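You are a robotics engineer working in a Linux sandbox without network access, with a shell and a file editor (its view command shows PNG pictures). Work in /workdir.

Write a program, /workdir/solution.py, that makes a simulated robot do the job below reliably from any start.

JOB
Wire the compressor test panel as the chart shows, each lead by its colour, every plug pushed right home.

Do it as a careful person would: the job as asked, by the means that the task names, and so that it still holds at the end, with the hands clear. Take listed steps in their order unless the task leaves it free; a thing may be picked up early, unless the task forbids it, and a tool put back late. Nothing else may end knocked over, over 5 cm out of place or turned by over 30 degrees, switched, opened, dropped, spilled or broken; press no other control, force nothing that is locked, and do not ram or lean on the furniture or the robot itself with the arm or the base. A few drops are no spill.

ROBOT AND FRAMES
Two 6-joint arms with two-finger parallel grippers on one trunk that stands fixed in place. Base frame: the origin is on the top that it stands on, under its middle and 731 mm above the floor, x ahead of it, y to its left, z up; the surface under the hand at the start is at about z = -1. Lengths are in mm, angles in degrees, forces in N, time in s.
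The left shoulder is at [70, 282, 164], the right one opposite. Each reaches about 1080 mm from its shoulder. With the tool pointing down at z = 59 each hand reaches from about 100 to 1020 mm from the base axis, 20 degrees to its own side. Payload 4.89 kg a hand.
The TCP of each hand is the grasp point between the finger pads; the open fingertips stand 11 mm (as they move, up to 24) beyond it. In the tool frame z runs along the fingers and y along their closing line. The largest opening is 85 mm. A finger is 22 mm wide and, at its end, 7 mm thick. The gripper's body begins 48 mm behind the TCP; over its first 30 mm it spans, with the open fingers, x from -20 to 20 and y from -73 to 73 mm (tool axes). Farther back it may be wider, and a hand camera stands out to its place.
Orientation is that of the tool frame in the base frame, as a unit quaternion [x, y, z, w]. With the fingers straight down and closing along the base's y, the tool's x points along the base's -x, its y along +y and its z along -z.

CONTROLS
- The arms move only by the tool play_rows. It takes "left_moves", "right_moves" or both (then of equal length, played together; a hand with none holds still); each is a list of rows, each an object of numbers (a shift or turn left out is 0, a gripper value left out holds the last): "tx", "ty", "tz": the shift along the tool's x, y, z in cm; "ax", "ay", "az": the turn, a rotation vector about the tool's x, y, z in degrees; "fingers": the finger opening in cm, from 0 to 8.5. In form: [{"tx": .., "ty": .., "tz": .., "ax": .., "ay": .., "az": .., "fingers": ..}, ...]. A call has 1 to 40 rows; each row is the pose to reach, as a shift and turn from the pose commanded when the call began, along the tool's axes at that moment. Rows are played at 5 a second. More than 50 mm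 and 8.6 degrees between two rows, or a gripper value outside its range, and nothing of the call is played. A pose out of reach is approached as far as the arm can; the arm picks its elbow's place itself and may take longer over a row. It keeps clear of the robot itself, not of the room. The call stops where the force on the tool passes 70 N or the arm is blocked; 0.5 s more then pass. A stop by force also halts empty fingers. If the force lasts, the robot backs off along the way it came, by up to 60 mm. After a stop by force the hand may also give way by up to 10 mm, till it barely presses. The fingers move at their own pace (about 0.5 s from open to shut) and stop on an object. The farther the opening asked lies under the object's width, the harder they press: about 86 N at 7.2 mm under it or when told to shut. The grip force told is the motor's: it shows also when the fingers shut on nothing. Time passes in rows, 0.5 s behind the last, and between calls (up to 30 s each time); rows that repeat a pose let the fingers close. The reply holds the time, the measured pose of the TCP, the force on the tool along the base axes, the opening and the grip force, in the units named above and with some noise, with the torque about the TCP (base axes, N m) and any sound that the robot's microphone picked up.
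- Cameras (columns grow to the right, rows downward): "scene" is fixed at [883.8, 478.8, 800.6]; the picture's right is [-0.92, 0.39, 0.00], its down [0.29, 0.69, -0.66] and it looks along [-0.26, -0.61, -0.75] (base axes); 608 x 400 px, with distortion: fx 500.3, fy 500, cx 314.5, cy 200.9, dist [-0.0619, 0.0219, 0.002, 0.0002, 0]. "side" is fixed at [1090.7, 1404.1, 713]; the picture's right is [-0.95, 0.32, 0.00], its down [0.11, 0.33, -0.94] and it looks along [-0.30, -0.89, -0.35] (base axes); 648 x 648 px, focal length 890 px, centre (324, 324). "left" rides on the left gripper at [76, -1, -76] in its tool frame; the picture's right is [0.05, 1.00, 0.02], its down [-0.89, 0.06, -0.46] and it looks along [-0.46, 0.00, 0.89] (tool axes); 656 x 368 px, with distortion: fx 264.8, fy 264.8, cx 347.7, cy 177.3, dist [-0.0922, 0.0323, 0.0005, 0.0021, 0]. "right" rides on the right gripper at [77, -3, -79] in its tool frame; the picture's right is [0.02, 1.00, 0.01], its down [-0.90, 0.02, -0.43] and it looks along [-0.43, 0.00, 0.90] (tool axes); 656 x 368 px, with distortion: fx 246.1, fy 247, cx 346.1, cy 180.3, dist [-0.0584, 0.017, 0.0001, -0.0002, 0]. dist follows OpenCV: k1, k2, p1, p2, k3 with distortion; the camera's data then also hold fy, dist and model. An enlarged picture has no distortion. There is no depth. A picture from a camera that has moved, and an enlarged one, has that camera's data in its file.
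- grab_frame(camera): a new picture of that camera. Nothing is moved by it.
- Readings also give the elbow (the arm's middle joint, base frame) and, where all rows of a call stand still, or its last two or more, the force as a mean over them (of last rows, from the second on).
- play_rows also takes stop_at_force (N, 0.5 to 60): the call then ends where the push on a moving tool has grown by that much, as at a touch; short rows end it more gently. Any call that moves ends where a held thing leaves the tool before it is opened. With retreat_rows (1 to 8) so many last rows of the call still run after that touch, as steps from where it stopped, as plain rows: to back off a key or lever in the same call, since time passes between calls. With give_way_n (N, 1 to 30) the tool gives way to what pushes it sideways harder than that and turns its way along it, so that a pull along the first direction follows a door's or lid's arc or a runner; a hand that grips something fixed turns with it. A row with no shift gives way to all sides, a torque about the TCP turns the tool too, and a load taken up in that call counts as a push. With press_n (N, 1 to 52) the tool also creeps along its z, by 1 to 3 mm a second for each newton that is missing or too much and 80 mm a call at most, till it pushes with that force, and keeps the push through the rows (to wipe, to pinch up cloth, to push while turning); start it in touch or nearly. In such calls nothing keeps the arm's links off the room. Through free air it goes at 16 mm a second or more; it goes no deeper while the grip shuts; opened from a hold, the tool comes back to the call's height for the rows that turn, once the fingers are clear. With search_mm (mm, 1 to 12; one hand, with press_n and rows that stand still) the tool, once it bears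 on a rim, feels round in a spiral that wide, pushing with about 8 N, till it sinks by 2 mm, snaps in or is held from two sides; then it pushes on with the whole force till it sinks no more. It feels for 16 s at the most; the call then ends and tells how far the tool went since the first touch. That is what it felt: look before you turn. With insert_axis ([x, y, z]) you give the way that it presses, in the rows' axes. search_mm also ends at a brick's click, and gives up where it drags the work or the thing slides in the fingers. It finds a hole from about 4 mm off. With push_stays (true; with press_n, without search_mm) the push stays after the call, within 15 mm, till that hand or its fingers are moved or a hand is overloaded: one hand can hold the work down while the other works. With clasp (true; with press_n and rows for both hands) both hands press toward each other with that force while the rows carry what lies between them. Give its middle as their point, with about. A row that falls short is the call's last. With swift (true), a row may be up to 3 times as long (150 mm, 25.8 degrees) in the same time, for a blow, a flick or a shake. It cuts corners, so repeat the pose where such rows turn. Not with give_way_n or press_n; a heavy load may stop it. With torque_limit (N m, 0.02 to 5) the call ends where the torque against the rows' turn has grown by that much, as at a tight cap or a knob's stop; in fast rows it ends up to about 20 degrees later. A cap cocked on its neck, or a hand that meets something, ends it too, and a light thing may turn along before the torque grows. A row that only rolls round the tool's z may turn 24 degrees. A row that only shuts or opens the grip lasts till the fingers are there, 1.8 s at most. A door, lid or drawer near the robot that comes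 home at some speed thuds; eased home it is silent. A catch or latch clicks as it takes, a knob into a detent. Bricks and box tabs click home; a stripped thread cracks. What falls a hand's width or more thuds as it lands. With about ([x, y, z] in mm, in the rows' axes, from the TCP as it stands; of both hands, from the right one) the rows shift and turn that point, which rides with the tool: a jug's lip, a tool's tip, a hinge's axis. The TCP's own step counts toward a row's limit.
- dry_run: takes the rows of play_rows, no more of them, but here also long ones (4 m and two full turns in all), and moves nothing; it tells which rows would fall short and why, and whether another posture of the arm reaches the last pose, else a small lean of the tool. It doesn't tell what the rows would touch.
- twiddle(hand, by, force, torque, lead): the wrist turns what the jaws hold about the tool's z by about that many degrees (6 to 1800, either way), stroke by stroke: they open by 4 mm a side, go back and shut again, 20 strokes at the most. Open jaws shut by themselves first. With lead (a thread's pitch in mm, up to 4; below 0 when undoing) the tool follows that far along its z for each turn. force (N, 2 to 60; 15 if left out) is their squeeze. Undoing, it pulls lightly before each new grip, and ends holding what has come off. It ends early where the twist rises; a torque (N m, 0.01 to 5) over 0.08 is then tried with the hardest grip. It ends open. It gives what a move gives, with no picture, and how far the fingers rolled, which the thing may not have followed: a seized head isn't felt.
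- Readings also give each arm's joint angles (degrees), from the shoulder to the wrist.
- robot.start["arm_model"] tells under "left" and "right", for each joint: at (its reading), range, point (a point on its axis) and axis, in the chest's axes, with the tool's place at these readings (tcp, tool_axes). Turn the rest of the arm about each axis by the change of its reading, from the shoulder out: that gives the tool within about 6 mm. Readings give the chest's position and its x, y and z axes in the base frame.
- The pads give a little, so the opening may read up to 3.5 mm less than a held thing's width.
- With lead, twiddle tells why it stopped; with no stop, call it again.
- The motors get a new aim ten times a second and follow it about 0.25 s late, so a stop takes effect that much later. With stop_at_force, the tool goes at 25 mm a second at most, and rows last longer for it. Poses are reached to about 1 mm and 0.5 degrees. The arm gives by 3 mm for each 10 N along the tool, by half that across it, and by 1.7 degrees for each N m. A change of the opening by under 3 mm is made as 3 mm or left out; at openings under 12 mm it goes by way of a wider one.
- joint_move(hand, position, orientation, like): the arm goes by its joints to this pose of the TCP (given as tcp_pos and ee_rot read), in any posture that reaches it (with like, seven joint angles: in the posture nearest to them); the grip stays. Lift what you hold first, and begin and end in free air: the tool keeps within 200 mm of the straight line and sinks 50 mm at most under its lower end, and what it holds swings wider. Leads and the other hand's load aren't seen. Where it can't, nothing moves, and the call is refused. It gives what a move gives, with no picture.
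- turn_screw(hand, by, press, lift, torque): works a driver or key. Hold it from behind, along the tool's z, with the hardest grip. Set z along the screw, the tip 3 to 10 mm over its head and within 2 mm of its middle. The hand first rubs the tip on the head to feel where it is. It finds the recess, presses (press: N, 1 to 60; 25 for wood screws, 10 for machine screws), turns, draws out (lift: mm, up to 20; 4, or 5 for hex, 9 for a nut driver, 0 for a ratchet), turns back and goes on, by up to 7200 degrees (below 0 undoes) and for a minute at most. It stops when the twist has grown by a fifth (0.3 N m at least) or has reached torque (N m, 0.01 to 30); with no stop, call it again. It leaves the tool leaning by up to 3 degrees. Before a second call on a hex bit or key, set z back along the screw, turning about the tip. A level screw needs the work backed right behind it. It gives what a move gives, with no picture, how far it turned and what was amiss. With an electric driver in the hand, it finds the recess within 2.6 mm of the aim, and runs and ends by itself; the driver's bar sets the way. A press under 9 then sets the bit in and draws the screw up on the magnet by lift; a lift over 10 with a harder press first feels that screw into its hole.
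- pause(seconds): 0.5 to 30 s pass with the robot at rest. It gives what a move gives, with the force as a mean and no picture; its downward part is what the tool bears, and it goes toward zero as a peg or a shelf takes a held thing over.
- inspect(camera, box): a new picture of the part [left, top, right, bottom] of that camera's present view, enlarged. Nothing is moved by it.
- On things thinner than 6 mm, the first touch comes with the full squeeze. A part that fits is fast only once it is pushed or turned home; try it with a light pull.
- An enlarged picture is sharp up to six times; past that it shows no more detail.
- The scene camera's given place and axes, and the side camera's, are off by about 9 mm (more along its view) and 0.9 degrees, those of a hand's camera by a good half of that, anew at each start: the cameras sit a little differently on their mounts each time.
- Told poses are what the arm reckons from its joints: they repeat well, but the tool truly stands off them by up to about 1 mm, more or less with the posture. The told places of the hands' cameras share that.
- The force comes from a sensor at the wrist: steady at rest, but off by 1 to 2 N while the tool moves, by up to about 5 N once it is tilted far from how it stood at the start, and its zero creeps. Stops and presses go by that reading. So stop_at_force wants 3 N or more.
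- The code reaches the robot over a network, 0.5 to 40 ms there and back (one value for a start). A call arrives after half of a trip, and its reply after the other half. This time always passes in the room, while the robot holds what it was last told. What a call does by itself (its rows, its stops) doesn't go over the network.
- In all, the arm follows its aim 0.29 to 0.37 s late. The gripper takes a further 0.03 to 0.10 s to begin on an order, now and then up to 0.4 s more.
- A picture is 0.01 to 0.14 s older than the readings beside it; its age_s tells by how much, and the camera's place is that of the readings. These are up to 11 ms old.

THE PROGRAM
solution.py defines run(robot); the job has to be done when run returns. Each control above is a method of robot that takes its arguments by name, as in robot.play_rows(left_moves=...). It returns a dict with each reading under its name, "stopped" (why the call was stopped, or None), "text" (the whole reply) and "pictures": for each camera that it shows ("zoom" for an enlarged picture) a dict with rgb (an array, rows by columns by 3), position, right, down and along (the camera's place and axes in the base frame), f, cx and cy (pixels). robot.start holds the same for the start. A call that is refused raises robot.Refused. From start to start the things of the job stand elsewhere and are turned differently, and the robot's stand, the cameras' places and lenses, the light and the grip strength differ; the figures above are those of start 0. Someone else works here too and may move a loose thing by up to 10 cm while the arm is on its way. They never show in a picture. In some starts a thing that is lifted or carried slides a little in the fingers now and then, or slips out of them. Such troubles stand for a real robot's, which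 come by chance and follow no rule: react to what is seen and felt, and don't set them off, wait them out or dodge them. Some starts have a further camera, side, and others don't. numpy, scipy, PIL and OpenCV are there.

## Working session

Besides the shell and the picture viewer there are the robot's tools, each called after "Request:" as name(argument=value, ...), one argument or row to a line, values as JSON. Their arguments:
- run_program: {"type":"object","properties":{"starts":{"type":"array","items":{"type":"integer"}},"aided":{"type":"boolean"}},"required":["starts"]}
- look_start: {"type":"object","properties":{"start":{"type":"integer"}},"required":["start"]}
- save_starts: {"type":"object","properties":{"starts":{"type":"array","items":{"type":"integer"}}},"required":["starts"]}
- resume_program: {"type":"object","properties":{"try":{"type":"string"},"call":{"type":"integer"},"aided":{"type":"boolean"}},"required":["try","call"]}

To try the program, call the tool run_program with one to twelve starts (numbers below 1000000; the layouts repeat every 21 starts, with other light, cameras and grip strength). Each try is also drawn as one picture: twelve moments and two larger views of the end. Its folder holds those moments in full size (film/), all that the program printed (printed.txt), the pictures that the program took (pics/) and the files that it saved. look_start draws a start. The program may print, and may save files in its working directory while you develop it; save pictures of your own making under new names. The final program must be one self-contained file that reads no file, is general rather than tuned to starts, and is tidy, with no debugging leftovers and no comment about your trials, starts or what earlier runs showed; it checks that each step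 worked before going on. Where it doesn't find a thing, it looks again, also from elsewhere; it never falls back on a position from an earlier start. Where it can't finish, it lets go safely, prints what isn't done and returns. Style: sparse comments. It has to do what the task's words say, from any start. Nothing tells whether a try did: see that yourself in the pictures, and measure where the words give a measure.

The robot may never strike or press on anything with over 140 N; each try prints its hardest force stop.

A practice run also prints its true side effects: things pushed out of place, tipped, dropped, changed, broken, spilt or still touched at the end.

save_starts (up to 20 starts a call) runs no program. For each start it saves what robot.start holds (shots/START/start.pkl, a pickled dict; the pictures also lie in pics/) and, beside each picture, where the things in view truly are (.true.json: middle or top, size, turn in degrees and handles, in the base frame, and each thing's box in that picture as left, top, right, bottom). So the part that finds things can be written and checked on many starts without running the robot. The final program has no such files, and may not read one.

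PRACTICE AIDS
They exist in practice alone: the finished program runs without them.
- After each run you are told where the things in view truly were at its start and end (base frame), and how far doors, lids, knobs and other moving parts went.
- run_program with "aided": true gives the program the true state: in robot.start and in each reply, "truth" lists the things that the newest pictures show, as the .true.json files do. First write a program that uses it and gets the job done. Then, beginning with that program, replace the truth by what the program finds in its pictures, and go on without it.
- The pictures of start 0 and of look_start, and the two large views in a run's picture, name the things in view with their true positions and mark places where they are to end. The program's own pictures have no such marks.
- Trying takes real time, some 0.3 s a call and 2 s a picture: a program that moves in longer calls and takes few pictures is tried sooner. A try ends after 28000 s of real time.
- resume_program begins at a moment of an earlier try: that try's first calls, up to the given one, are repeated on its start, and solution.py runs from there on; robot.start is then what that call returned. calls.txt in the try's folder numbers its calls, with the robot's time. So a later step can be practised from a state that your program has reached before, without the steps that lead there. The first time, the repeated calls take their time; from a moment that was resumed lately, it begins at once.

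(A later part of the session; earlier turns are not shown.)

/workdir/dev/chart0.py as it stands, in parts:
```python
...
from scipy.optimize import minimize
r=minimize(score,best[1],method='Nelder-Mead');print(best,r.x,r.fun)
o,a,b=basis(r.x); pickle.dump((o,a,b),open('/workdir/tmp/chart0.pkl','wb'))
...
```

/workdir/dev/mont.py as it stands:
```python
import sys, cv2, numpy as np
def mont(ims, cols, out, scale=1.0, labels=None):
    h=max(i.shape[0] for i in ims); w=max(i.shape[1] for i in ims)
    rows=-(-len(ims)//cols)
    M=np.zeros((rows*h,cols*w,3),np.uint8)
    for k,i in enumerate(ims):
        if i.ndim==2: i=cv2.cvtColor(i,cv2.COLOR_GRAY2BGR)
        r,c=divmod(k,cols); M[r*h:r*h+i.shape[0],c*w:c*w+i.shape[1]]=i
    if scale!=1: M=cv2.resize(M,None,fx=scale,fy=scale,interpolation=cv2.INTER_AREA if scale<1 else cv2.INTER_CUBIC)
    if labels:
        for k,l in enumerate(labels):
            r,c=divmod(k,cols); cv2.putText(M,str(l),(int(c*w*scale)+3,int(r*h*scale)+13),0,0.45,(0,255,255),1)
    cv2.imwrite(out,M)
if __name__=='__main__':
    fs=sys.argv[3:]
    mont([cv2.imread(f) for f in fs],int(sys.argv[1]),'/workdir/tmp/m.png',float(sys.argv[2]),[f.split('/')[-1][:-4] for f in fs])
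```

View /workdir/tmp/m.png

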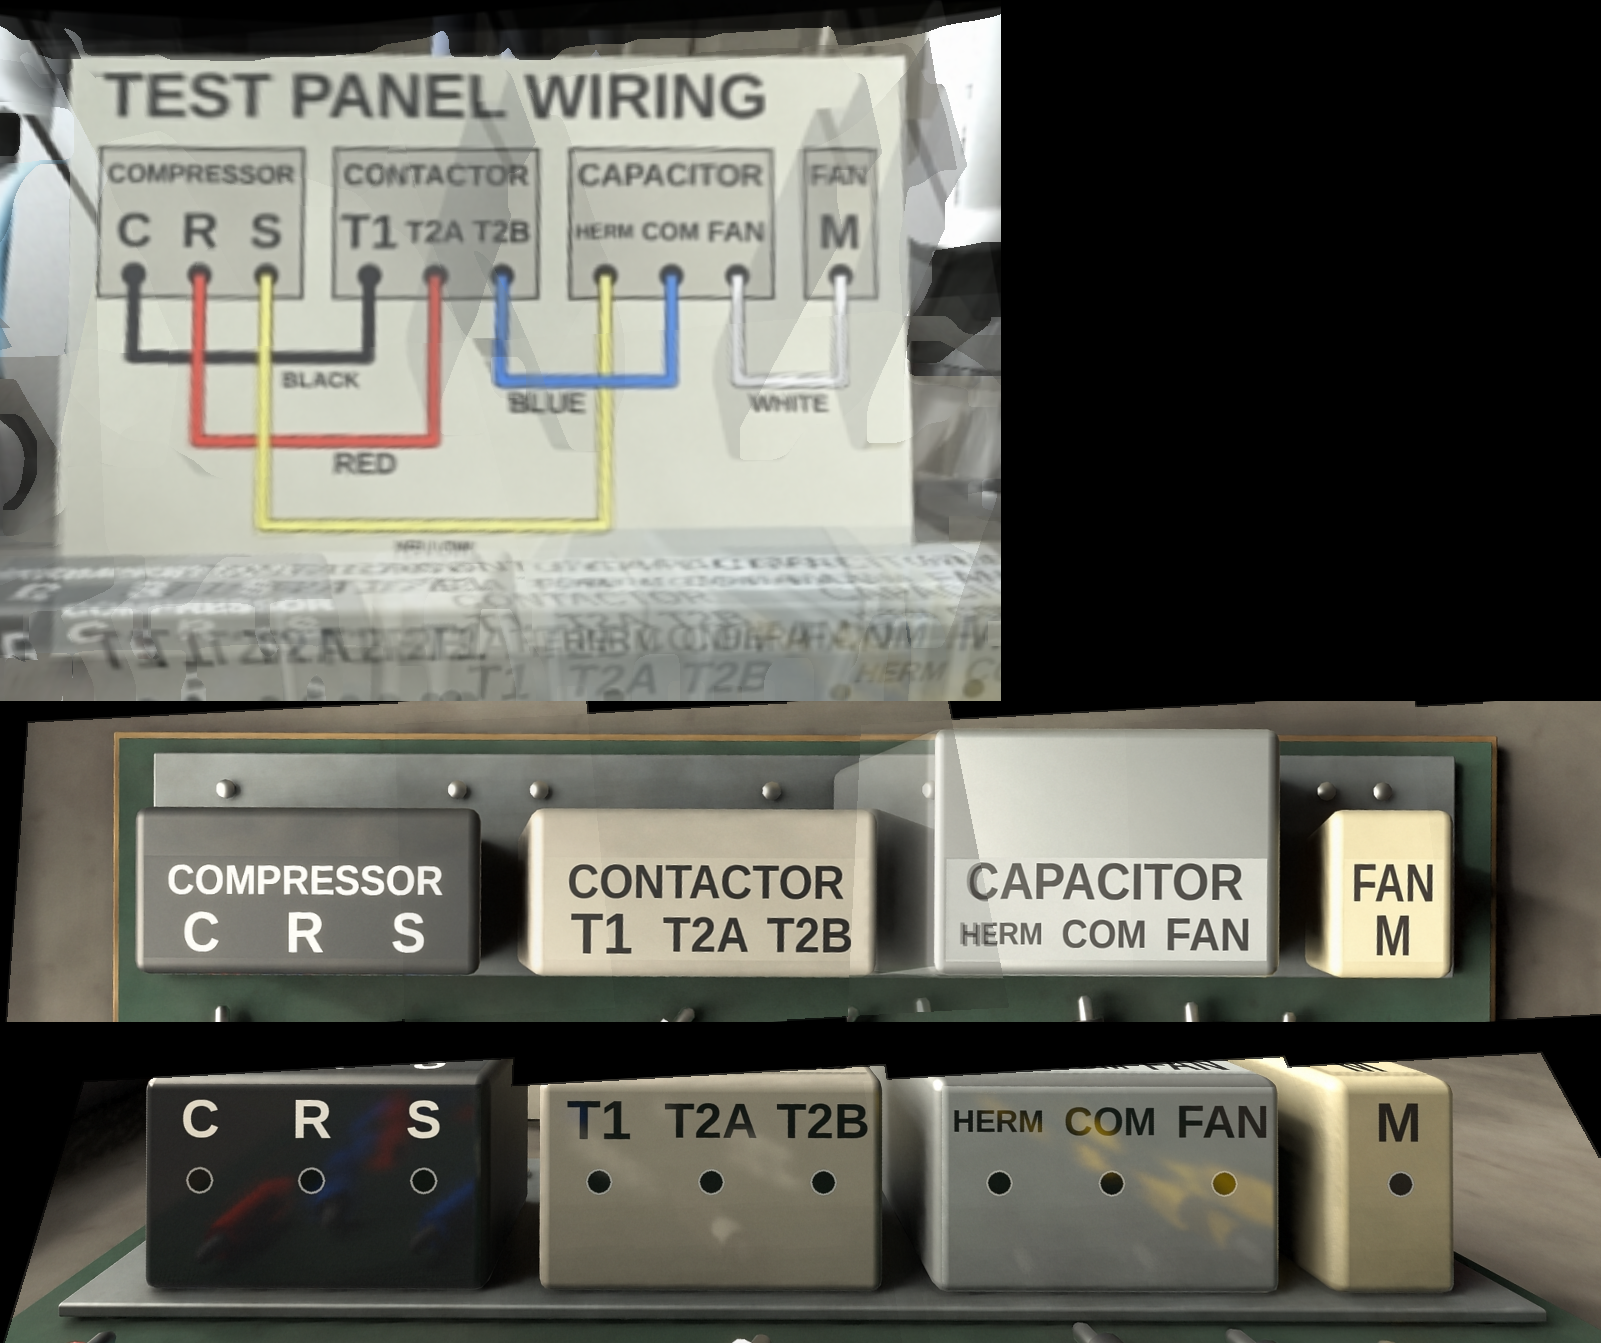

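```bash
cd /workdir/dev; cat > words0.py <<'EOF'
import numpy as np,cv2
from PIL import Image,ImageDraw,ImageFont
from scipy.optimize import minimize
from mont import mont
def pil(text,sw=2):
    im=Image.new('L',(70*len(text)+40,120)); d=ImageDraw.Draw(im); f=ImageFont.load_default(80);x=10
    for ch in text:
        d.text((x,10),ch,fill=255,font=f,stroke_width=sw); x+=f.getlength(ch)+4
    a=np.array(im); x,y,w,h=cv2.boundingRect(a); return a[y:y+h,x:x+w].astype(np.float32)/255
ADV={'I':28,' ':28,'F':61,'L':61,'T':61,'E':67,'P':67,'S':67,'G':78,'O':78,'M':83,'W':94,'1':56,'2':56}
def her(text,th=15):
    cells=[]
    for ch in text:
        a=np.zeros((160,160),np.uint8); cv2.putText(a,ch,(20,120),0,2.7,255,th,cv2.LINE_AA); w=ADV.get(ch,72)
        cell=np.zeros((70,w),np.float32)
        if ch!=' ':
            x,y,ww,h=cv2.boundingRect(a); g=1 if ch in 'ATW' else 5
            cell[:,g:w-g]=cv2.resize(a[y:y+h,x:x+ww],(w-2*g,70),interpolation=cv2.INTER_AREA)/255
        cells.append(cell)
    return np.hstack(cells)
def fit(img,G,box,pol):
    g=img.astype(np.float32).mean(2); G=cv2.copyMakeBorder(G,*[G.shape[0]//6]*4,cv2.BORDER_CONSTANT); G=cv2.GaussianBlur(G,(0,0),G.shape[0]/25)
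    H,W=G.shape; m=H//8; 
    u,v=np.meshgrid((np.arange(W)-(W-1)/2)/(W-2*m),(np.arange(H)-(H-1)/2)/(H-2*m))
    g=cv2.GaussianBlur(g,(0,0),(box[3]-box[1])/20)
    def f(p):
        a=cv2.remap(g,(p[0]+u*p[2]).astype(np.float32),(p[1]+v*p[3]).astype(np.float32),1); return -pol*np.corrcoef(a.ravel(),G.ravel())[0,1]
    p=np.array([(box[0]+box[2])/2,(box[1]+box[3])/2,box[2]-box[0],box[3]-box[1]])
    r=minimize(f,p,method='Nelder-Mead',options=dict(initial_simplex=np.vstack([p,p+np.eye(4)*2]),xatol=.03,fatol=1e-4)); return r.x,-r.fun
T=cv2.imread('../tmp/top.png');C=cv2.imread('../tmp/chart.png')
top=[('COMPRESSOR',168,865,442,896),('C',183,912,219,953),('R',287,912,323,953),('S',392,912,425,953),('CONTACTOR',568,864,843,899),('T1',571,914,631,954),('T2A',663,918,748,953),('T2B',767,918,852,953),('CAPACITOR',970,863,1242,900),('HERM',962,923,1042,946),('COM',1062,920,1145,949),('FAN',1166,919,1249,951),('FAN',1353,864,1433,902),('M',1375,916,1410,956)]
ch=[('TEST',105,73,272,118),('PANEL',293,73,507,118),('WIRING',525,73,766,118),('COMPRESSOR',108,165,295,184),('CONTACTOR',344,165,529,186),('CAPACITOR',579,165,764,187),('FAN',812,166,866,186),('C',118,214,150,247),('R',184,214,216,247),('S',251,214,281,247),('T1',342,215,397,248),('T2A',406,221,464,243),('T2B',473,221,530,243),('HERM',576,224,633,239),('COM',642,222,699,241),('FAN',709,221,764,242),('M',821,216,858,248)]
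for name,fn in (('pil',lambda t:pil(t,2)),('her11',lambda t:her(t,11)),('her14',lambda t:her(t,14))):
    print(name,[round(fit(T,fn(w[0]),(w[1],w[2]-701,w[3],w[4]-701),1 if i<4 else -1)[1],2).item() for i,w in enumerate(top)])
for i,w in enumerate(top):
    p,s=fit(T,her(w[0],12),(w[1],w[2]-701,w[3],w[4]-701),1 if i<4 else -1); print((w[0],*np.round([(p[0]-800)/4,(p[1]-160)/4-30,p[2]/4,p[3]/4],1).tolist()),round(s,2))
for i,w in enumerate(ch):
    p,s=fit(C,her(w[0],12),w[1:],-1); print((w[0],*np.round([(p[0]-488)/2,(p[1]-55)/2,p[2]/2,p[3]/2],1).tolist()),round(s,2))
EOF
python3 words0.py
```

```text
pil [0.83, 0.97, 0.98, 0.99, 0.93, 0.93, 0.95, 0.93, 0.91, 0.87, 0.98, 0.98, 0.97, 0.99]
her11 [0.94, 0.99, 0.99, 0.99, 0.92, 0.91, 0.96, 0.96, 0.9, 0.88, 0.96, 0.94, 0.93, 0.96]
her14 [0.92, 0.97, 0.98, 0.98, 0.9, 0.91, 0.95, 0.95, 0.89, 0.88, 0.94, 0.92, 0.92, 0.95]
('COMPRESSOR', -123.8, -25.3, 69.0, 7.8) 0.93
('C', -149.8, -12.5, 10.4, 10.6) 0.99
('R', -123.7, -12.1, 10.2, 10.8) 0.99
('S', -98.0, -12.2, 9.3, 10.4) 0.99
('CONTACTOR', -23.6, -24.9, 69.0, 9.1) 0.92
('T1', -50.1, -11.9, 13.7, 10.8) 0.91
('T2A', -23.6, -11.8, 21.7, 9.2) 0.95
('T2B', 2.3, -11.6, 21.6, 9.1) 0.96
('CAPACITOR', 75.9, -24.9, 69.3, 9.7) 0.9
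('HERM', 50.2, -11.9, 20.7, 5.8) 0.88
('COM', 75.9, -11.9, 21.6, 7.6) 0.96
('FAN', 101.8, -11.7, 21.4, 8.7) 0.93
('FAN', 148.1, -24.6, 20.8, 10.1) 0.93
('M', 148.1, -11.9, 9.5, 10.9) 0.96
('TEST', -150.2, 19.9, 84.6, 23.0) 0.97
('PANEL', -45.7, 20.2, 108.4, 23.3) 0.91
('WIRING', 79.1, 20.4, 121.8, 23.7) 0.93
('COMPRESSOR', -143.5, 59.2, 93.7, 9.5) 0.83
('CONTACTOR', -26.2, 59.7, 92.9, 10.9) 0.84
('CAPACITOR', 91.0, 59.7, 92.5, 11.8) 0.9
('FAN', 175.1, 59.6, 28.5, 9.9) 0.8
('C', -177.0, 87.1, 19.9, 18.2) 0.99
('R', -143.9, 87.7, 19.5, 18.5) 0.98
('S', -111.0, 87.8, 17.4, 18.0) 0.99
('T1', -60.4, 88.2, 25.6, 18.3) 0.92
('T2A', -26.5, 88.0, 30.0, 11.3) 0.87
('T2B', 6.6, 88.0, 28.9, 11.0) 0.9
('HERM', 58.1, 87.9, 29.0, 7.2) 0.8
('COM', 90.9, 87.8, 29.3, 9.3) 0.91
('FAN', 123.7, 88.0, 28.7, 10.2) 0.9
('M', 175.5, 87.2, 21.4, 18.4) 0.93
```

Request:
save_starts(
  starts=[21,22,23,24,25,26,27,28,29,30,31,32,33,34,35,36,37,38,39,40],
)

```text
shots/21: start.pkl, pics/000_scene.true.json, pics/000_right.true.json, pics/000_left.true.json, pics/000_side.true.json
shots/22: start.pkl, pics/000_scene.true.json, pics/000_right.true.json, pics/000_left.true.json, pics/000_side.true.json
shots/23: start.pkl, pics/000_scene.true.json, pics/000_right.true.json, pics/000_left.true.json, pics/000_side.true.json
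shots/24: start.pkl, pics/000_scene.true.json, pics/000_right.true.json, pics/000_left.true.json, pics/000_side.true.json
shots/25: start.pkl, pics/000_scene.true.json, pics/000_right.true.json, pics/000_left.true.json, pics/000_side.true.json
shots/26: start.pkl, pics/000_scene.true.json, pics/000_right.true.json, pics/000_left.true.json, pics/000_side.true.json
shots/27: start.pkl, pics/000_scene.true.json, pics/000_right.true.json, pics/000_left.true.json, pics/000_side.true.json
shots/28: start.pkl, pics/000_scene.true.json, pics/000_right.true.json, pics/000_left.true.json, pics/000_side.true.json
shots/29: start.pkl, pics/000_scene.true.json, pics/000_right.true.json, pics/000_left.true.json, pics/000_side.true.json
shots/30: start.pkl, pics/000_scene.true.json, pics/000_right.true.json, pics/000_left.true.json, pics/000_side.true.json
shots/31: start.pkl, pics/000_scene.true.json, pics/000_right.true.json, pics/000_left.true.json, pics/000_side.true.json
shots/32: start.pkl, pics/000_scene.true.json, pics/000_right.true.json, pics/000_left.true.json, pics/000_side.true.json
shots/33: start.pkl, pics/000_scene.true.json, pics/000_right.true.json, pics/000_left.true.json, pics/000_side.true.json
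shots/34: start.pkl, pics/000_scene.true.json, pics/000_right.true.json, pics/000_left.true.json, pics/000_side.true.json
shots/35: start.pkl, pics/000_scene.true.json, pics/000_right.true.json, pics/000_left.true.json, pics/000_side.true.json
shots/36: start.pkl, pics/000_scene.true.json, pics/000_right.true.json, pics/000_left.true.json, pics/000_side.true.json
shots/37: start.pkl, pics/000_scene.true.json, pics/000_right.true.json, pics/000_left.true.json, pics/000_side.true.json
shots/38: start.pkl, pics/000_scene.true.json, pics/000_right.true.json, pics/000_left.true.json, pics/000_side.true.json
shots/39: start.pkl, pics/000_scene.true.json, pics/000_right.true.json, pics/000_left.true.json, pics/000_side.true.json
shots/40: start.pkl, pics/000_scene.true.json, pics/000_right.true.json, pics/000_left.true.json, pics/000_side.true.json
```

```bash
mkdir -p /workdir/src; cd /workdir; cat > src/10_core.py <<'EOF'
"""Wire the compressor test panel as its chart shows.

One hand holds the loose panel down while the other pushes each plug home.
Lengths are in mm and angles in degrees. Drawings of the panel and the plugs
are in their own units; the scale is measured.
"""
import itertools

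import cv2
import numpy as np
from scipy.optimize import least_squares, linear_sum_assignment
from scipy.spatial.transform import Rotation

HANDS = ("left", "right")
OTHER = {"left": "right", "right": "left"}
SIDE = {"left": 1, "right": -1}
COLOURS = ("black", "red", "yellow", "blue", "white")
UP = np.array([0.0, 0.0, 1.0])
DOWN = np.diag([-1.0, 1.0, -1.0])
FINGERTIP = 24.0


class Failed(Exception):
    pass


# ---------------------------------------------------------------- geometry

def rot(axis, angle):
    return Rotation.from_euler(axis, angle, degrees=True).as_matrix()


def turn(vector):
    return Rotation.from_rotvec(vector, degrees=True).as_matrix()


def rotvec(matrix):
    return Rotation.from_matrix(matrix).as_rotvec(degrees=True)


def norm(v):
    return np.linalg.norm(v, axis=-1)


def unit(v):
    return v / np.maximum(norm(v), 1e-9)[..., None]


def wrap(angle):
    return (angle + 180) % 360 - 180


def blur(image, sigma):
    return cv2.GaussianBlur(image, (0, 0), sigma)


class Frame:
    """Place, heading and scale of a thing that stands level."""

    def __init__(self, origin, yaw, scale=1.0):
        self.origin = np.array(origin, float)
        self.yaw, self.scale = float(yaw), float(scale)
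        c, s = np.cos(np.radians(yaw)), np.sin(np.radians(yaw))
        self.axes = np.array([[c, -s, 0], [s, c, 0], [0, 0, 1]])

    def at(self, mm):
        return self.origin + np.asarray(mm, float) @ self.axes.T

    def drawn(self, units):
        return self.at(np.asarray(units, float) * self.scale)

    def local(self, points):
        return (points - self.origin) @ self.axes

    def vector(self):
        return np.r_[self.origin, self.yaw, self.scale]

    @staticmethod
    def of(vector):
        return Frame(vector[:3], vector[3], vector[4])


class Picture:
    """A picture and its camera; fix is the mount's error, refined in place."""

    def __init__(self, data, camera, fix):
        self.camera, self.fix = camera, fix
        self.rgb = np.asarray(data["rgb"]).astype(np.float32)
        self.told_eye = np.array(data["position"], float)
        axes = np.stack([data["right"], data["down"], data["along"]], 1)
        self.told_axes = Rotation.from_matrix(axes).as_matrix()
        self.focal = np.array([data["f"], data.get("fy", data["f"])])
        self.centre = np.array([data["cx"], data["cy"]])
        self.dist = data.get("dist")
        self.size = np.array(self.rgb.shape[1::-1])
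        self.usable = np.ones(self.rgb.shape[:2], np.uint8)

    def pose(self, fix=None):
        fix = self.fix if fix is None else fix
        return (self.told_eye + self.told_axes @ fix[:3],
                self.told_axes @ cv2.Rodrigues(np.radians(fix[3:]))[0])

    def lens(self, q):
        depth = np.maximum(q[..., 2], 1.0)
        x, y = q[..., 0] / depth, q[..., 1] / depth
        if self.dist is not None:
            k1, k2, p1, p2 = (float(k) for k in self.dist[:4])
            x, y = np.clip(x, -3, 3), np.clip(y, -3, 3)
            r = x * x + y * y
            gain = 1 + k1 * r + k2 * r * r
            x, y = (x * gain + 2 * p1 * x * y + p2 * (r + 2 * x * x),
                    y * gain + 2 * p2 * x * y + p1 * (r + 2 * y * y))
        return np.stack([x, y], -1) * self.focal + self.centre

    def project(self, points, fix=None):
        eye, axes = self.pose(fix)
        return self.lens((points - eye) @ axes)

    def sample(self, points, image=None):
        """Values at a grid of points, and where they are in view."""
        where = self.project(points).astype(np.float32)
        values = cv2.remap(self.rgb if image is None else image, where, None,
                           cv2.INTER_LINEAR, borderMode=cv2.BORDER_REPLICATE)
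        return values, cv2.remap(self.usable, where, None, cv2.INTER_NEAREST) > 0


def grid(centre, across, down, columns, rows):
    u = np.arange(columns) - (columns - 1) / 2
    v = np.arange(rows) - (rows - 1) / 2
    return centre + u[None, :, None] * across + v[:, None, None] * down
EOF
cat > src/20_marks.py <<'EOF'


# ------------------------------------------------- the panel and the chart
# Panel frame: origin amid the sockets, x out of their face, y along the row.
# Chart frame: origin amid its top edge, x toward the reader.

TERMINALS = ("C", "R", "S", "T1", "T2A", "T2B", "HERM", "COM", "FAN", "M")
BLOCKS = ("COMPRESSOR", "CONTACTOR", "CAPACITOR", "FAN")
SOCKET_Y = np.array([-150, -122, -94, -50, -22, 6, 50, 78, 106, 150.0])
BLOCK_Y, BLOCK_HALF = np.array([-122, -22, 78, 150.0]), np.array([41, 41, 41, 13.0])
PANEL_TOP, PANEL_FOOT = 26.0, -34.0
CHART_DOWN = np.array([np.sin(np.radians(28)), 0, -np.cos(np.radians(28))])
CHART_HALF, CHART_LENGTH, CHART_PITCH = 210.0, 300.0, 1.175
ACROSS, OUT = np.array([0.0, 1.0, 0.0]), np.array([1.0, 0.0, 0.0])
LETTER_WIDTHS = {"I": 28, "F": 61, "L": 61, "T": 61, "E": 67, "P": 67, "S": 67,
                 "G": 78, "O": 78, "M": 83, "W": 94, "1": 56, "2": 56}


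def lettering(text):
    cells = []
    for letter in text:
        sheet = np.zeros((160, 160), np.uint8)
        cv2.putText(sheet, letter, (20, 120), cv2.FONT_HERSHEY_SIMPLEX, 2.7, 255, 12,
                    cv2.LINE_AA)
        x, y, w, h = cv2.boundingRect(sheet)
        gap = 1 if letter in "ATW" else 5
        size = (LETTER_WIDTHS.get(letter, 72) - 2 * gap, 70)
        glyph = cv2.resize(sheet[y:y + h, x:x + w], size, interpolation=cv2.INTER_AREA)
        cells.append(np.pad(glyph, ((0, 0), (gap, gap))))
    return np.hstack(cells).astype(np.float32) / 255


def socket_ring():
    r = np.hypot(*np.mgrid[-45:46, -45:46]) / 10
    return np.exp(-((r - 3.1) / 0.3) ** 2).astype(np.float32)


def detail(image, sigma):
    """Fine structure of a grey image, with its contrast evened out."""
    image = blur(image, sigma)
    band = image - blur(image, 2.5 * sigma)
    return band / np.sqrt(blur(band * band, 5 * sigma) + 4.0)


class Mark:
    """Something printed on a flat face."""

    def __init__(self, ink, centre, down, width, height, step=None):
        self.ink, self.centre, self.down = ink, np.array(centre, float), down
        self.size = np.array([width, height])
        self.step = step or height / 24
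        self.shape = np.ceil(self.size / self.step).astype(int) + 6
        self.template = detail(self.paint(self.centre, self.step, self.shape), 1.2)

    def paint(self, centre, step, shape):
        zoom = self.size / step / self.ink.shape[::-1]
        offset = np.array([ACROSS, self.down]) @ (self.centre - centre) / step
        shift = offset + (np.array(shape) - 1) / 2 - zoom * (np.array(self.ink.shape[::-1]) - 1) / 2
        return 150 * cv2.warpAffine(blur(self.ink, 0.4 / zoom[1]),
                                    np.c_[np.diag(zoom), shift], tuple(shape))

    def find(self, picture, frame, reach):
        """Pixel of the mark within reach of where the frame puts it, or None."""
        centre, step = frame.drawn(self.centre), self.step * frame.scale
        across, down = frame.axes @ ACROSS, frame.axes @ self.down
        sight = picture.pose()[0] - centre
        facing = unit(sight) @ np.cross(down, across)
        pixel = picture.project(centre)
        if (facing < 0.35 or norm(sight) / picture.focal[0] > 3.5 * step
                or np.any(np.abs(pixel - picture.size / 2) > picture.size * 0.6)):
            return None
        slack = int(reach / step) + 2
        patch, seen = picture.sample(
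            grid(centre, across * step, down * step, *(self.shape + 2 * slack)))
        match = cv2.matchTemplate(detail(patch.min(2), 1.2) * seen, self.template,
                                  cv2.TM_CCOEFF_NORMED)
        _, best, _, (u, v) = cv2.minMaxLoc(match)
        if (best < 0.55 or min(u, v) == 0 or max(u, v) == 2 * slack
                or not seen[v:v + self.shape[1], u:u + self.shape[0]].all()):
            return None
        du, dv = ((a - c) / (2 * (a + c - 2 * b) - 1e-9)
                  for a, b, c in (match[v, u - 1:u + 2], match[v - 1:v + 2, u]))
        return picture.project(centre + step * (across * (u + du - slack) + down * (v + dv - slack)))


def panel_labels():
    names = zip(BLOCKS, BLOCK_Y, itertools.repeat(-25.0),
                (69, 69, 69.3, 20.8), (7.8, 9.1, 9.7, 10.1))
    terminals = zip(TERMINALS, (-148, -122, -96, -48.4, -22, 4, 52, 78, 104, 150),
                    itertools.repeat(-12.0),
                    (10.4, 10.2, 9.3, 13.7, 21.7, 21.6, 20.7, 21.6, 21.4, 9.5),
                    (10.6, 10.8, 10.4, 10.8, 9.2, 9.1, 5.8, 7.6, 8.7, 10.9))
    return [Mark(lettering(text) * (1 if y < -80 else -1), (x, y, PANEL_TOP), OUT, w, h)
            for text, y, x, w, h in (*names, *terminals)]


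def chart_labels():
    title = zip(("TEST", "PANEL", "WIRING"), (-149.7, -45.2, 79.6), itertools.repeat(20.2),
                (84.6, 108.4, 121.8), itertools.repeat(23.3))
    names = zip(BLOCKS, BLOCK_Y * CHART_PITCH, itertools.repeat(59.6),
                (93.5, 93, 92.5, 28.5), (9.5, 10.9, 11.8, 9.9))
    terminals = zip(TERMINALS, SOCKET_Y * CHART_PITCH, itertools.repeat(87.8),
                    (19.9, 19.5, 17.4, 25.6, 30, 28.9, 29, 29.3, 28.7, 21.4),
                    (18.2, 18.5, 18, 18.3, 11.3, 11, 7.2, 9.3, 10.2, 18.4))
    return [Mark(-lettering(text), ACROSS * y + CHART_DOWN * v, CHART_DOWN, w, h)
            for text, y, v, w, h in (*title, *names, *terminals)]


PANEL_LABELS, CHART_LABELS = panel_labels(), chart_labels()
SOCKETS = [Mark(socket_ring(), (0, y, 0), -UP, 9.1, 9.1, 0.16) for y in SOCKET_Y]


def find_board(pictures):
    """Rough frame of the panel, from the green board in front of it."""
    step, cells = 6.0, 200
    total, weight = np.zeros((2, cells, cells), np.float32)
    middle = np.array([500.0, 0.0, 8.0])
    for picture in pictures:
        rgb, seen = picture.sample(grid(middle, ACROSS * step, OUT * step, cells, cells))
        log = np.log(rgb + 12)
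        green = log[..., 1] - 0.65 * log[..., 0] - 0.35 * log[..., 2]
        if seen.any():
            total += np.clip(green - np.median(green[seen]), 0, 0.2) * seen * 5
            weight += seen
    green = total / np.maximum(weight, 1)
    best = (0.0, None)
    for yaw in range(-60, 76, 3):
        spin = cv2.getRotationMatrix2D(((cells - 1) / 2,) * 2, -yaw, 1)
        level = cv2.warpAffine(green, spin, (cells, cells))
        inner, outer = (cv2.boxFilter(level, -1, size, normalize=False) for size in ((77, 39), (93, 55)))
        _, score, _, (u, v) = cv2.minMaxLoc((2 * inner - outer) / (77 * 39))
        if score > best[0]:
            offset = (np.array([v, u]) - (cells - 1) / 2) * step
            best = (score, Frame(Frame(middle, yaw).at([offset[0] - 125, offset[1], 40]), yaw, 1.17))
    return best[1] if best[0] > 0.2 else None


def sweep(picture, marks, guesses, step, reach):
    """The guess under which the marks match best, shifted to that match."""
    down = marks[0].down
    flat = np.array([[ACROSS @ m.centre, down @ m.centre] for m in marks])
    half = np.array([m.size / 2 for m in marks])
    low, high = (flat - half).min(0), (flat + half).max(0)
    centre = marks[0].centre + ((low + high) / 2 - flat[0]) @ np.array([ACROSS, down])
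    shape = ((high - low) / step).astype(int) + 4
    template = detail(sum(m.paint(centre, step, shape) for m in marks), 1.0)
    slack = (np.array(reach) / step).astype(int)
    grey = picture.rgb.mean(2)
    best = (-1.0, None)
    for frame in guesses:
        axes = np.array([ACROSS, down]) @ frame.axes.T * step * frame.scale
        patch, seen = picture.sample(grid(frame.drawn(centre), *axes, *(shape + 2 * slack)), grey)
        match = cv2.matchTemplate(detail(patch, 1.0) * seen, template, cv2.TM_CCORR)
        _, score, _, where = cv2.minMaxLoc(match / np.sum(template ** 2))
        if score > best[0]:
            best = (score, Frame(frame.origin + (where - slack) @ axes, frame.yaw, frame.scale))
    return best


def sightings(picture, marks, frame, reach):
    found = [(m.centre, m.find(picture, frame, reach)) for m in marks]
    found = [pair for pair in found if pair[1] is not None]
    return (picture, np.reshape([p for p, _ in found], (-1, 3)),
            np.reshape([q for _, q in found], (-1, 2)))


def misses(sighting, frame, fix=None):
    """How far, in mm, the marks were seen from where the frame puts them."""
    picture, marks, pixels = sighting
    points = frame.drawn(marks)
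    size = norm(points - picture.told_eye)[:, None] / picture.focal[0]
    return ((picture.project(points, fix) - pixels) * size).ravel()


def fit_frame(pictures, marks, frame, doubt, reaches):
    """Frame refined from the marks, and the number of them that agree with it."""
    prior, agreeing = frame.vector(), 0
    for reach in reaches:
        seen = [sightings(picture, marks, frame, reach) for picture in pictures]

        def residuals(v):
            return np.concatenate([misses(s, Frame.of(v)) / 0.4 for s in seen] + [(v - prior) / doubt])

        fit = least_squares(residuals, frame.vector(), loss="soft_l1", x_scale=[1, 1, 1, 0.5, 0.01])
        frame = Frame.of(fit.x)
        agreeing = int(np.sum(norm(fit.fun[:-5].reshape(-1, 2)) < 4))
    return frame, agreeing
EOF
cat > dev/lib.py <<'EOF'
import glob,pickle,json,sys,time,os
sys.path.insert(0,'/workdir/dev')
from mont import mont
for _f in sorted(glob.glob('/workdir/src/[1-8]*.py')): exec(compile(open(_f).read(),_f,'exec'))
np.set_printoptions(suppress=True,linewidth=200)
EOF
cat > dev/t_board.py <<'EOF'
from lib import *
out={}
for i in list(range(20))+list(range(21,41)):
    s=pickle.load(open(f'/workdir/shots/{i}/start.pkl','rb'))
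    P={c:Picture(p,c,np.zeros(6)) for c,p in s['pictures'].items()}
    t=time.time(); b=find_board([P['scene']])
    tr=None
    for c in P:
        for x in json.load(open(f'/workdir/shots/{i}/pics/000_{c}.true.json'))['things']:
            if 'panel' in x['name']: tr=Frame(x['centre'],x['yaw']-90); tr=Frame(tr.at([36,0,4]),tr.yaw)
    res=[]
    for c in ('scene','side'):
        g=[Frame(b.at([d,0,212]),b.yaw+a) for d in range(-380,-200,20) for a in range(-12,13,6)]
        sc,f=sweep(P[c],CHART_LABELS,g,2.5,(120,25)); res.append((sc,f))
    sc,f=max(res,key=lambda r:r[0])
    out[i]=(b.vector(),f.vector(),sc)
    print(i,b.vector()[:4].round(),'' if tr is None else (b.vector()-tr.vector())[:4].round(),'chart',[round(r[0],2) for r in res],b.local(f.origin).round(),f.yaw-b.yaw,round(time.time()-t,1))
pickle.dump(out,open('/workdir/tmp/layouts.pkl','wb'))
EOF
cd dev; python3 t_board.py
```

```text
0 [492.  -3.  48.   3.]  chart [0.31, 0.43] [-287.   21.  230.] -6.0 0.1
1 [464. -51.  48.   9.] [15.  0. -3.  0.] chart [0.31, 0.55] [-267.  -13.  225.] 0.0 0.1
2 [445.  -9.  48.   6.] [-26. -17.   4.   1.] chart [0.17, 0.62] [-250.  -57.  219.] -6.0 0.1
3 [463. -36.  48.  12.]  chart [0.51, 0.64] [-288.   19.  219.] 12.0 0.1
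4 [463. -23.  48.   3.] [ 2. 27.  6. -2.] chart [0.25, 0.59] [-273.  -15.  230.] -12.0 0.1
5 [331. -85.  48.  33.]  chart [0.31, 0.69] [-239.   -5.  210.] 0.0 0.1
6 [335. -47.  48.  33.]  chart [0.52, 0.65] [-257.  -47.  216.] 6.0 0.1
7 [450. -32.  48.  12.]  chart [0.46, 0.16] [-269.   74.  214.] 6.0 0.1
8 [348. -34.  48.  39.]  chart [0.4, 0.65] [-283.  -42.  210.] -6.0 0.1
9 [452. -74.  48.   6.] [-4. -9. -5.  2.] chart [0.32, 0.64] [-273.  -41.  221.] -12.0 0.1
10 [445. -71.  48.  18.]  chart [0.41, 0.68] [-237.   30.  219.] -12.0 0.1
11 [420. -99.  48.   0.] [-8. 10.  0. -1.] chart [0.48, 0.62] [-251.  -42.  203.] 6.0 0.1
12 [ 439. -159.   48.   -6.]  chart [0.56, 0.66] [-279.   58.  221.] -6.0 0.1
13 [ 416. -145.   48.   -6.] [-4.  5.  4.  1.] chart [0.62, 0.25] [-279.   -5.  210.] 0.0 0.1
14 [464.  47.  48.  -3.]  chart [0.75, 0.61] [-286.  -11.  225.] 6.0 0.1
15 [ 441. -170.   48.   -9.] [ 7. 11.  2.  0.] chart [0.73, 0.26] [-260.   55.  223.] -6.0 0.1
16 [455. -77.  48.   9.] [-2. -7.  7.  0.] chart [0.6, 0.39] [-276.  -18.  201.] -6.0 0.1
17 [440. -76.  48.   6.]  chart [0.47, 0.58] [-271.   70.  232.] 0.0 0.1
18 [274. -21.  48.  42.]  chart [0.66, 0.49] [-252.  -62.  234.] 0.0 0.1
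19 [462. -81.  48.   0.] [-3. 24.  8.  2.] chart [0.31, 0.43] [-254.  -45.  201.] 0.0 0.1
21 [474.   8.  48.   3.] [-3. 18. -2.  0.] chart [0.39, 0.51] [-255.  -35.  203.] 0.0 0.1
22 [438. -43.  48.   9.] [-11.   8.  -3.   0.] chart [0.44, 0.57] [-247.  -45.  225.] 0.0 0.1
23 [473.  12.  48.   6.] [2. 3. 4. 1.] chart [0.21, 0.69] [-270.  -74.  216.] -6.0 0.1
24 [478. -20.  48.  12.] [9. 3. 0. 0.] chart [0.72, 0.5] [-308.  -21.  199.] 12.0 0.1
25 [452. -42.  48.   3.] [-9.  8.  6. -2.] chart [0.38, 0.55] [-244.   14.  225.] -12.0 0.1
26 [341. -57.  48.  33.]  chart [0.45, 0.59] [-261.  -20.  214.] 0.0 0.1
27 [325. -53.  48.  33.] [ -9. -13.   1.   0.] chart [0.48, 0.64] [-259.  -55.  221.] 6.0 0.1
28 [447. -51.  48.  12.] [ 4. 10.  6. -1.] chart [0.43, 0.67] [-262.   83.  216.] 0.0 0.1
29 [325. -33.  48.  42.] [-12.   2.  -1.   2.] chart [0.49, 0.53] [-284.  -62.  208.] -6.0 0.1
30 [447. -54.  48.   3.] [-8. 12. -5. -1.] chart [0.5, 0.44] [-260.  -37.  234.] -12.0 0.1
31 [433. -58.  48.  15.] [-22.  -9.   6.  -1.] chart [0.24, 0.58] [-283.  -17.  214.] -6.0 0.1
32 [ 426. -105.   48.    0.]  chart [0.29, 0.17] [-244.  -43.  227.] 6.0 0.1
33 [ 438. -165.   48.   -6.] [-4. 11.  5.  0.] chart [0.33, 0.61] [-271.   67.  208.] -6.0 0.1
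34 [ 405. -138.   48.   -6.] [-16.  13.   4.   1.] chart [0.41, 0.45] [-249.  -13.  230.] 0.0 0.1
35 [455.  50.  48.  -6.] [-17.  13.   0.  -2.] chart [0.6, 0.71] [-267.  -16.  227.] 6.0 0.1
36 [ 437. -157.   48.   -9.] [ 3. 24.  2.  0.] chart [0.6, 0.78] [-256.   45.  214.] -6.0 0.1
37 [454. -65.  48.   9.] [-4.  5.  7.  0.] chart [0.27, 0.64] [-244.    3.  221.] -6.0 0.1
38 [441. -88.  48.   6.]  chart [0.46, 0.66] [-245.  102.  221.] 0.0 0.1
39 [271.  -0.  48.  42.]  chart [0.46, 0.69] [-301.  -95.  214.] 0.0 0.1
40 [ 456. -123.   48.    0.]  chart [0.63, 0.47] [-258.  -30.  208.] 0.0 0.1
```

```bash
cd /workdir; cat > src/30_arm.py <<'EOF'


# ------------------------------------------------------------ arm geometry
# A pose is (x, y, z, yaw, lean about base x, lean about base y).

HAND_BALLS = np.array([
    (0, 0, 8, 17), (0, 0, -22, 30), (0, 36, -60, 32), (0, -36, -60, 32),
    (80, 0, -80, 26), (48, 0, -104, 16), (-50, 0, -108, 32), (0, 0, -105, 44),
    (0, 0, -150, 44), (0, 0, -195, 44), (0, 0, -240, 46), (0, 0, -265, 46)], float)


def make_pose(position, yaw, lean=(0.0, 0.0)):
    return np.r_[position, yaw, lean[0], lean[1]].astype(float)


def tool_axes(poses):
    zero = np.zeros_like(poses[..., 0])
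    lean = turn(np.stack([poses[..., 4], poses[..., 5], zero], -1))
    return lean @ turn(np.stack([zero, zero, poses[..., 3]], -1)) @ DOWN


def pose_of(position, axes):
    pivot = np.cross(-UP, axes[:, 2])
    lean = unit(pivot) * np.degrees(np.arctan2(norm(pivot), -axes[2, 2]))
    spin = turn(-lean) @ axes @ DOWN
    return make_pose(position, np.degrees(np.arctan2(spin[1, 0], spin[0, 0])), lean)


class Arm:
    """Where the links are for given tool poses, elbow up and wrist forward."""

    def __init__(self, hand, start):
        model = start["arm_model"][hand]
        points = np.array(model["point"], float)
        self.side = SIDE[hand]
        inward = -self.side * np.array(model["axis"][1])
        offsets = (points - points[0]) @ inward
        flat = points - offsets[:, None] * inward
        self.base = points[0] + start["chest position"]
        self.shoulder_in, self.forearm_in, self.wrist_in = offsets[[1, 3, 5]]
        self.upper, self.fore = norm(flat[3] - flat[1]), norm(flat[4] - flat[3])
        self.link = norm(points[6] - points[5])
        self.tool = norm(model["tcp"] - points[6])

    def posture(self, poses):
        """Ball centres and radii, whether each pose is in reach, and the wrist's roll."""
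        axes = tool_axes(poses)
        pointing = axes[:, :, 2]
        wrist = poses[:, :3] - self.tool * pointing
        out = wrist - self.base
        radius = np.maximum(norm(out[:, :2]), self.wrist_in + 1)
        heading = np.arctan2(out[:, 1], out[:, 0]) + self.side * np.arcsin(self.wrist_in / radius)
        ahead = np.stack([np.cos(heading), np.sin(heading), 0 * heading], 1)
        leftward = np.cross(UP, ahead)
        inward = -self.side * leftward
        hinge = np.cross(pointing, leftward)
        second = wrist - self.link * unit(hinge)
        first = second - (self.wrist_in - self.forearm_in) * inward
        run, rise = np.sum((first - self.base) * ahead, 1), first[:, 2] - self.base[2]
        span = np.hypot(run, rise)
        bend = (self.upper ** 2 + span ** 2 - self.fore ** 2) / (2 * self.upper * span)
        raised = np.arctan2(rise, run) + np.arccos(np.clip(bend, -1, 1))
        upper = self.upper * (np.cos(raised)[:, None] * ahead + np.sin(raised)[:, None] * UP)
        shoulder = self.base + self.shoulder_in * inward
        elbow = self.base + upper + self.forearm_in * inward
        links = [(shoulder, shoulder + upper, 13, 56), (shoulder, shoulder + 15 * inward, 2, 68),
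                 (elbow, shoulder + upper + 15 * inward, 4, 68), (elbow, first, 10, 46),
                 (first - 15 * inward, second, 4, 48), (second - 15 * unit(hinge), wrist, 3, 46)]
        balls = [a[:, None] + np.linspace(0, 1, n)[:, None] * (b - a)[:, None] for a, b, n, _ in links]
        balls.append(poses[:, None, :3] + np.einsum("nij,kj->nki", axes, HAND_BALLS[:, :3]))
        radii = np.concatenate([np.full(n, r) for *_, n, r in links] + [HAND_BALLS[:, 3]])
        sideways = axes[:, :, 1]
        roll = np.degrees(np.arctan2(-np.sum(sideways * hinge, 1), np.sum(sideways * leftward, 1)))
        reachable = ((span > 170) & (span < self.upper + self.fore - 22) & (norm(hinge) > 0.5)
                     & (radius > self.wrist_in + 90) & (raised < np.radians(140)))
        return np.concatenate(balls, 1), radii, reachable, roll


def box_distance(points, low, high):
    return norm(np.maximum(np.maximum(np.subtract(low, points), points - np.array(high)), 0))


def chart_distance(points, chart):
    sheet = chart.local(points) @ np.stack([CHART_DOWN, ACROSS, np.cross(CHART_DOWN, ACROSS)], 1)
    size = np.array([CHART_LENGTH, CHART_HALF, 0]) * chart.scale
    return box_distance(sheet, (0, -size[1], -4), size)
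EOF
cat > dev/t_reach.py <<'EOF'
from lib import *
L=pickle.load(open('/workdir/tmp/layouts.pkl','rb'))
s=pickle.load(open(f'/workdir/shots/0/start.pkl','rb'))
A={h:Arm(h,s) for h in HANDS}
print(vars(A['left']))
for h in HANDS:
    p=pose_of(np.array(s[h+'_tcp_pos']),DOWN); b,r,ok,roll=A[h].posture(p[None]); print(b[0,15],s[h+'_elbow'],roll)
def cl(h,poses,ch):
    b,r,ok,roll=A[h].posture(np.array(poses)); return np.where(ok,(chart_distance(b,ch)-r).min(1),-99).astype(int)
for i in range(20):
    k=i if L[i][2]>L[i+21][2] else i+21
    b,ch=Frame.of(L[k][0]),Frame.of(L[k][1])
    for h in HANDS:
        print(i,h[0],'ins',*['%3d'%v for v in cl(h,[make_pose(b.at([15,y*1.17,20]),b.yaw) for y in SOCKET_Y],ch)],'| hold',*['%3d'%v for v in cl(h,[make_pose(b.at([-20,y*1.17,54]),b.yaw,-SIDE[h]*15*b.axes[:,0]) for y in BLOCK_Y],ch)],'| pick',*['%3d'%v for v in cl(h,[make_pose(b.at([110,y,-15]),b.yaw) for y in range(-240,241,80)],ch)])
EOF
cd dev; python3 t_reach.py
```

```text
{'side': 1, 'base': array([ 60.1, 420. , 164. ]), 'shoulder_in': np.float64(137.95009000000002), 'forearm_in': np.float64(7.02197000000001), 'wrist_in': np.float64(133.95845999999997), 'upper': np.float64(425.0714752235278), 'fore': np.float64(391.99265658753205), 'link': np.float64(141.4582977417726), 'tool': np.float64(142.0)}
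[109.00192188 416.46109391 586.29272465] [133.2, 418.0, 583.1] [-4.09499153]
[ 153.78883021 -411.88970087  578.57600427] [171.0, -412.0, 574.0] [-0.66412235]
0 l ins  76  73  70  64  61  57  52  48  45  51 | hold  44  33  23  49 | pick  30  51  65  76  82  84  85
0 r ins  38  40  42  47  50  53  58  61  65  70 | hold  17  23  33  41 | pick  54  64  71  74  72  64  45
1 l ins  75  74  71  65  62  58  52  51  56  76 | hold  44  32  41  65 | pick  10  55  86 110 108 113 139
1 r ins  17  18  19  21  24  27  31  35  38  43 | hold   0   0   8  15 | pick  31  45  55  63  66  64  55
2 l ins  85  79  73  63  57  51  43  46  55  77 | hold  47  26  41  87 | pick  24  58  83 100 104 117 125
2 r ins  54  54  54  54  55  55  57  57  58  59 | hold  35  32  32  33 | pick  27  39  47  52  52  46  30
3 l ins  83  94 103 115 121 126 133 135 137 137 | hold 103 120 125 133 | pick  47  74  94 109 120 128 117
3 r ins  52  57  62  70  77  83  95 102 110 118 | hold  36  49  71  89 | pick  56  65  71  74  73  66  51
4 l ins  88  80  71  58  49  40  27  19  15  28 | hold  44  15  -5  34 | pick  12  41  59  75  84  81  96
4 r ins  22  28  34  39  42  45  48  50  52  51 | hold  40  42  35  29 | pick -19  -9  -2   6  10  11   3
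5 l ins  75  75  75  75  75  75  75  75  75  75 | hold  59  59  59  59 | pick 145 143 143 143 143 143 -99
5 r ins   0  -3   0  12  17  17  18  20  22  26 | hold -11  -4   0   1 | pick  -2  11  27  43  55  66  70
6 l ins  76  79  82  87  90  93  98 101 104 108 | hold  65  76  86  95 | pick 137 144 152 159 167 174 -99
6 r ins  -9  -4   4  20  31  34  39  43  48  56 | hold -23   2  18  27 | pick   2  16  29  40  50  55  58
7 l ins  22  30  38  50  56  60  66  68  66  59 | hold  47  55  41  30 | pick -41 -12   8  25  34  41  44
7 r ins  44  36  35  37  39  41  45  48  51  56 | hold  31  16  22  28 | pick  38  47  57  64  69  68  61
8 l ins 126 123 120 115 112 109 104 101  98  97 | hold 105  94  83  86 | pick 199 191 184 177 169 163 -99
8 r ins  35  43  51  57  53  51  48  47  47  46 | hold  36  44  30  25 | pick   0  15  29  42  55  63  69
9 l ins  97  88  80  66  58  49  38  40  50  68 | hold  53  23  35  60 | pick  -1  54  93 110  97 110 143
9 r ins  23  31  38  49  52  50  48  46  45  42 | hold  42  34  26  21 | pick -20  -3  10  21  30  32  31
10 l ins  74  88  80  67  58  50  35  26  22  36 | hold  53  23   0  20 | pick  -8  43  80 106  85  77 100
10 r ins  44  39  34  27  24  21  17  14  12   9 | hold  33  10  -3 -10 | pick  27  43  58  69  78  71  65
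11 l ins  76  79  81  81  80  79  77  76  77  88 | hold  55  54  57  90 | pick   6  55  90 115 133 137 151
11 r ins  18  20  24  31  36  42  52  58  64  74 | hold   0   8  27  42 | pick   3  18  32  43  49  51  46
12 l ins  67  83  92  83  78  72  63  57  51  42 | hold  65  46  26  16 | pick -99   4  39  60  76  88  97
12 r ins -34 -25 -15  -2   3   7  14  17  20  24 | hold -15  11  26  32 | pick -37 -46 -34 -27 -17  -9  -9
13 l ins  72  86  94  90  86  83  78  74  71  71 | hold  68  57  46  63 | pick -36  17  56  83 102 116 126
13 r ins -28 -18  -9   3  11  17  24  27  29  32 | hold  -8  17  35  40 | pick -48 -50 -31 -15  -8  -1  -1
14 l ins  59  60  60  57  54  52  47  42  36  26 | hold  49  48  49  39 | pick   9  17  17  13   4  -3 -15
14 r ins  46  47  52  62  68  74  84  83  77  63 | hold  26  37  57  72 | pick  76  72  64  52  36  13 -14
15 l ins  76  76  71  62  56  51  42  36  31  22 | hold  44  25   6  -1 | pick -61  22  67  86  99  90  86
15 r ins -19 -10  -1  11  18  22  27  30  32  35 | hold   0  25  34  37 | pick -31 -37 -23 -14  -5   1   1
16 l ins  79  75  69  60  54  48  38  31  27  37 | hold  42  21   4  40 | pick -11  34  68  94  93  86 105
16 r ins  32  30  29  28  28  28  29  29  30  31 | hold  17   7   6   6 | pick  24  38  52  60  67  67  62
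17 l ins  43  49  56  64  62  58  52  48  44  38 | hold  43  32  20  10 | pick -28   1  16  27  36  40  41
17 r ins  42  29  21  20  23  25  30  33  37  42 | hold  32   0   6  14 | pick  40  44  51  57  61  62  58
18 l ins 128 128 128 128 128 128 128 128 129 -99 | hold 112 112 112 -99 | pick 196 196 196 196 196 -99 -99
18 r ins   3  12  20  32  39  46  56  62  66  71 | hold  19  50  52  56 | pick -27 -16  -1  13  22  30  33
19 l ins  86  83  80  75  72  69  63  60  60  72 | hold  53  43  39  76 | pick -32  36  82 115 122 121 143
19 r ins  35  35  36  39  41  44  49  53  56  62 | hold  19  17  25  34 | pick   2  18  33  43  50  52  50
```

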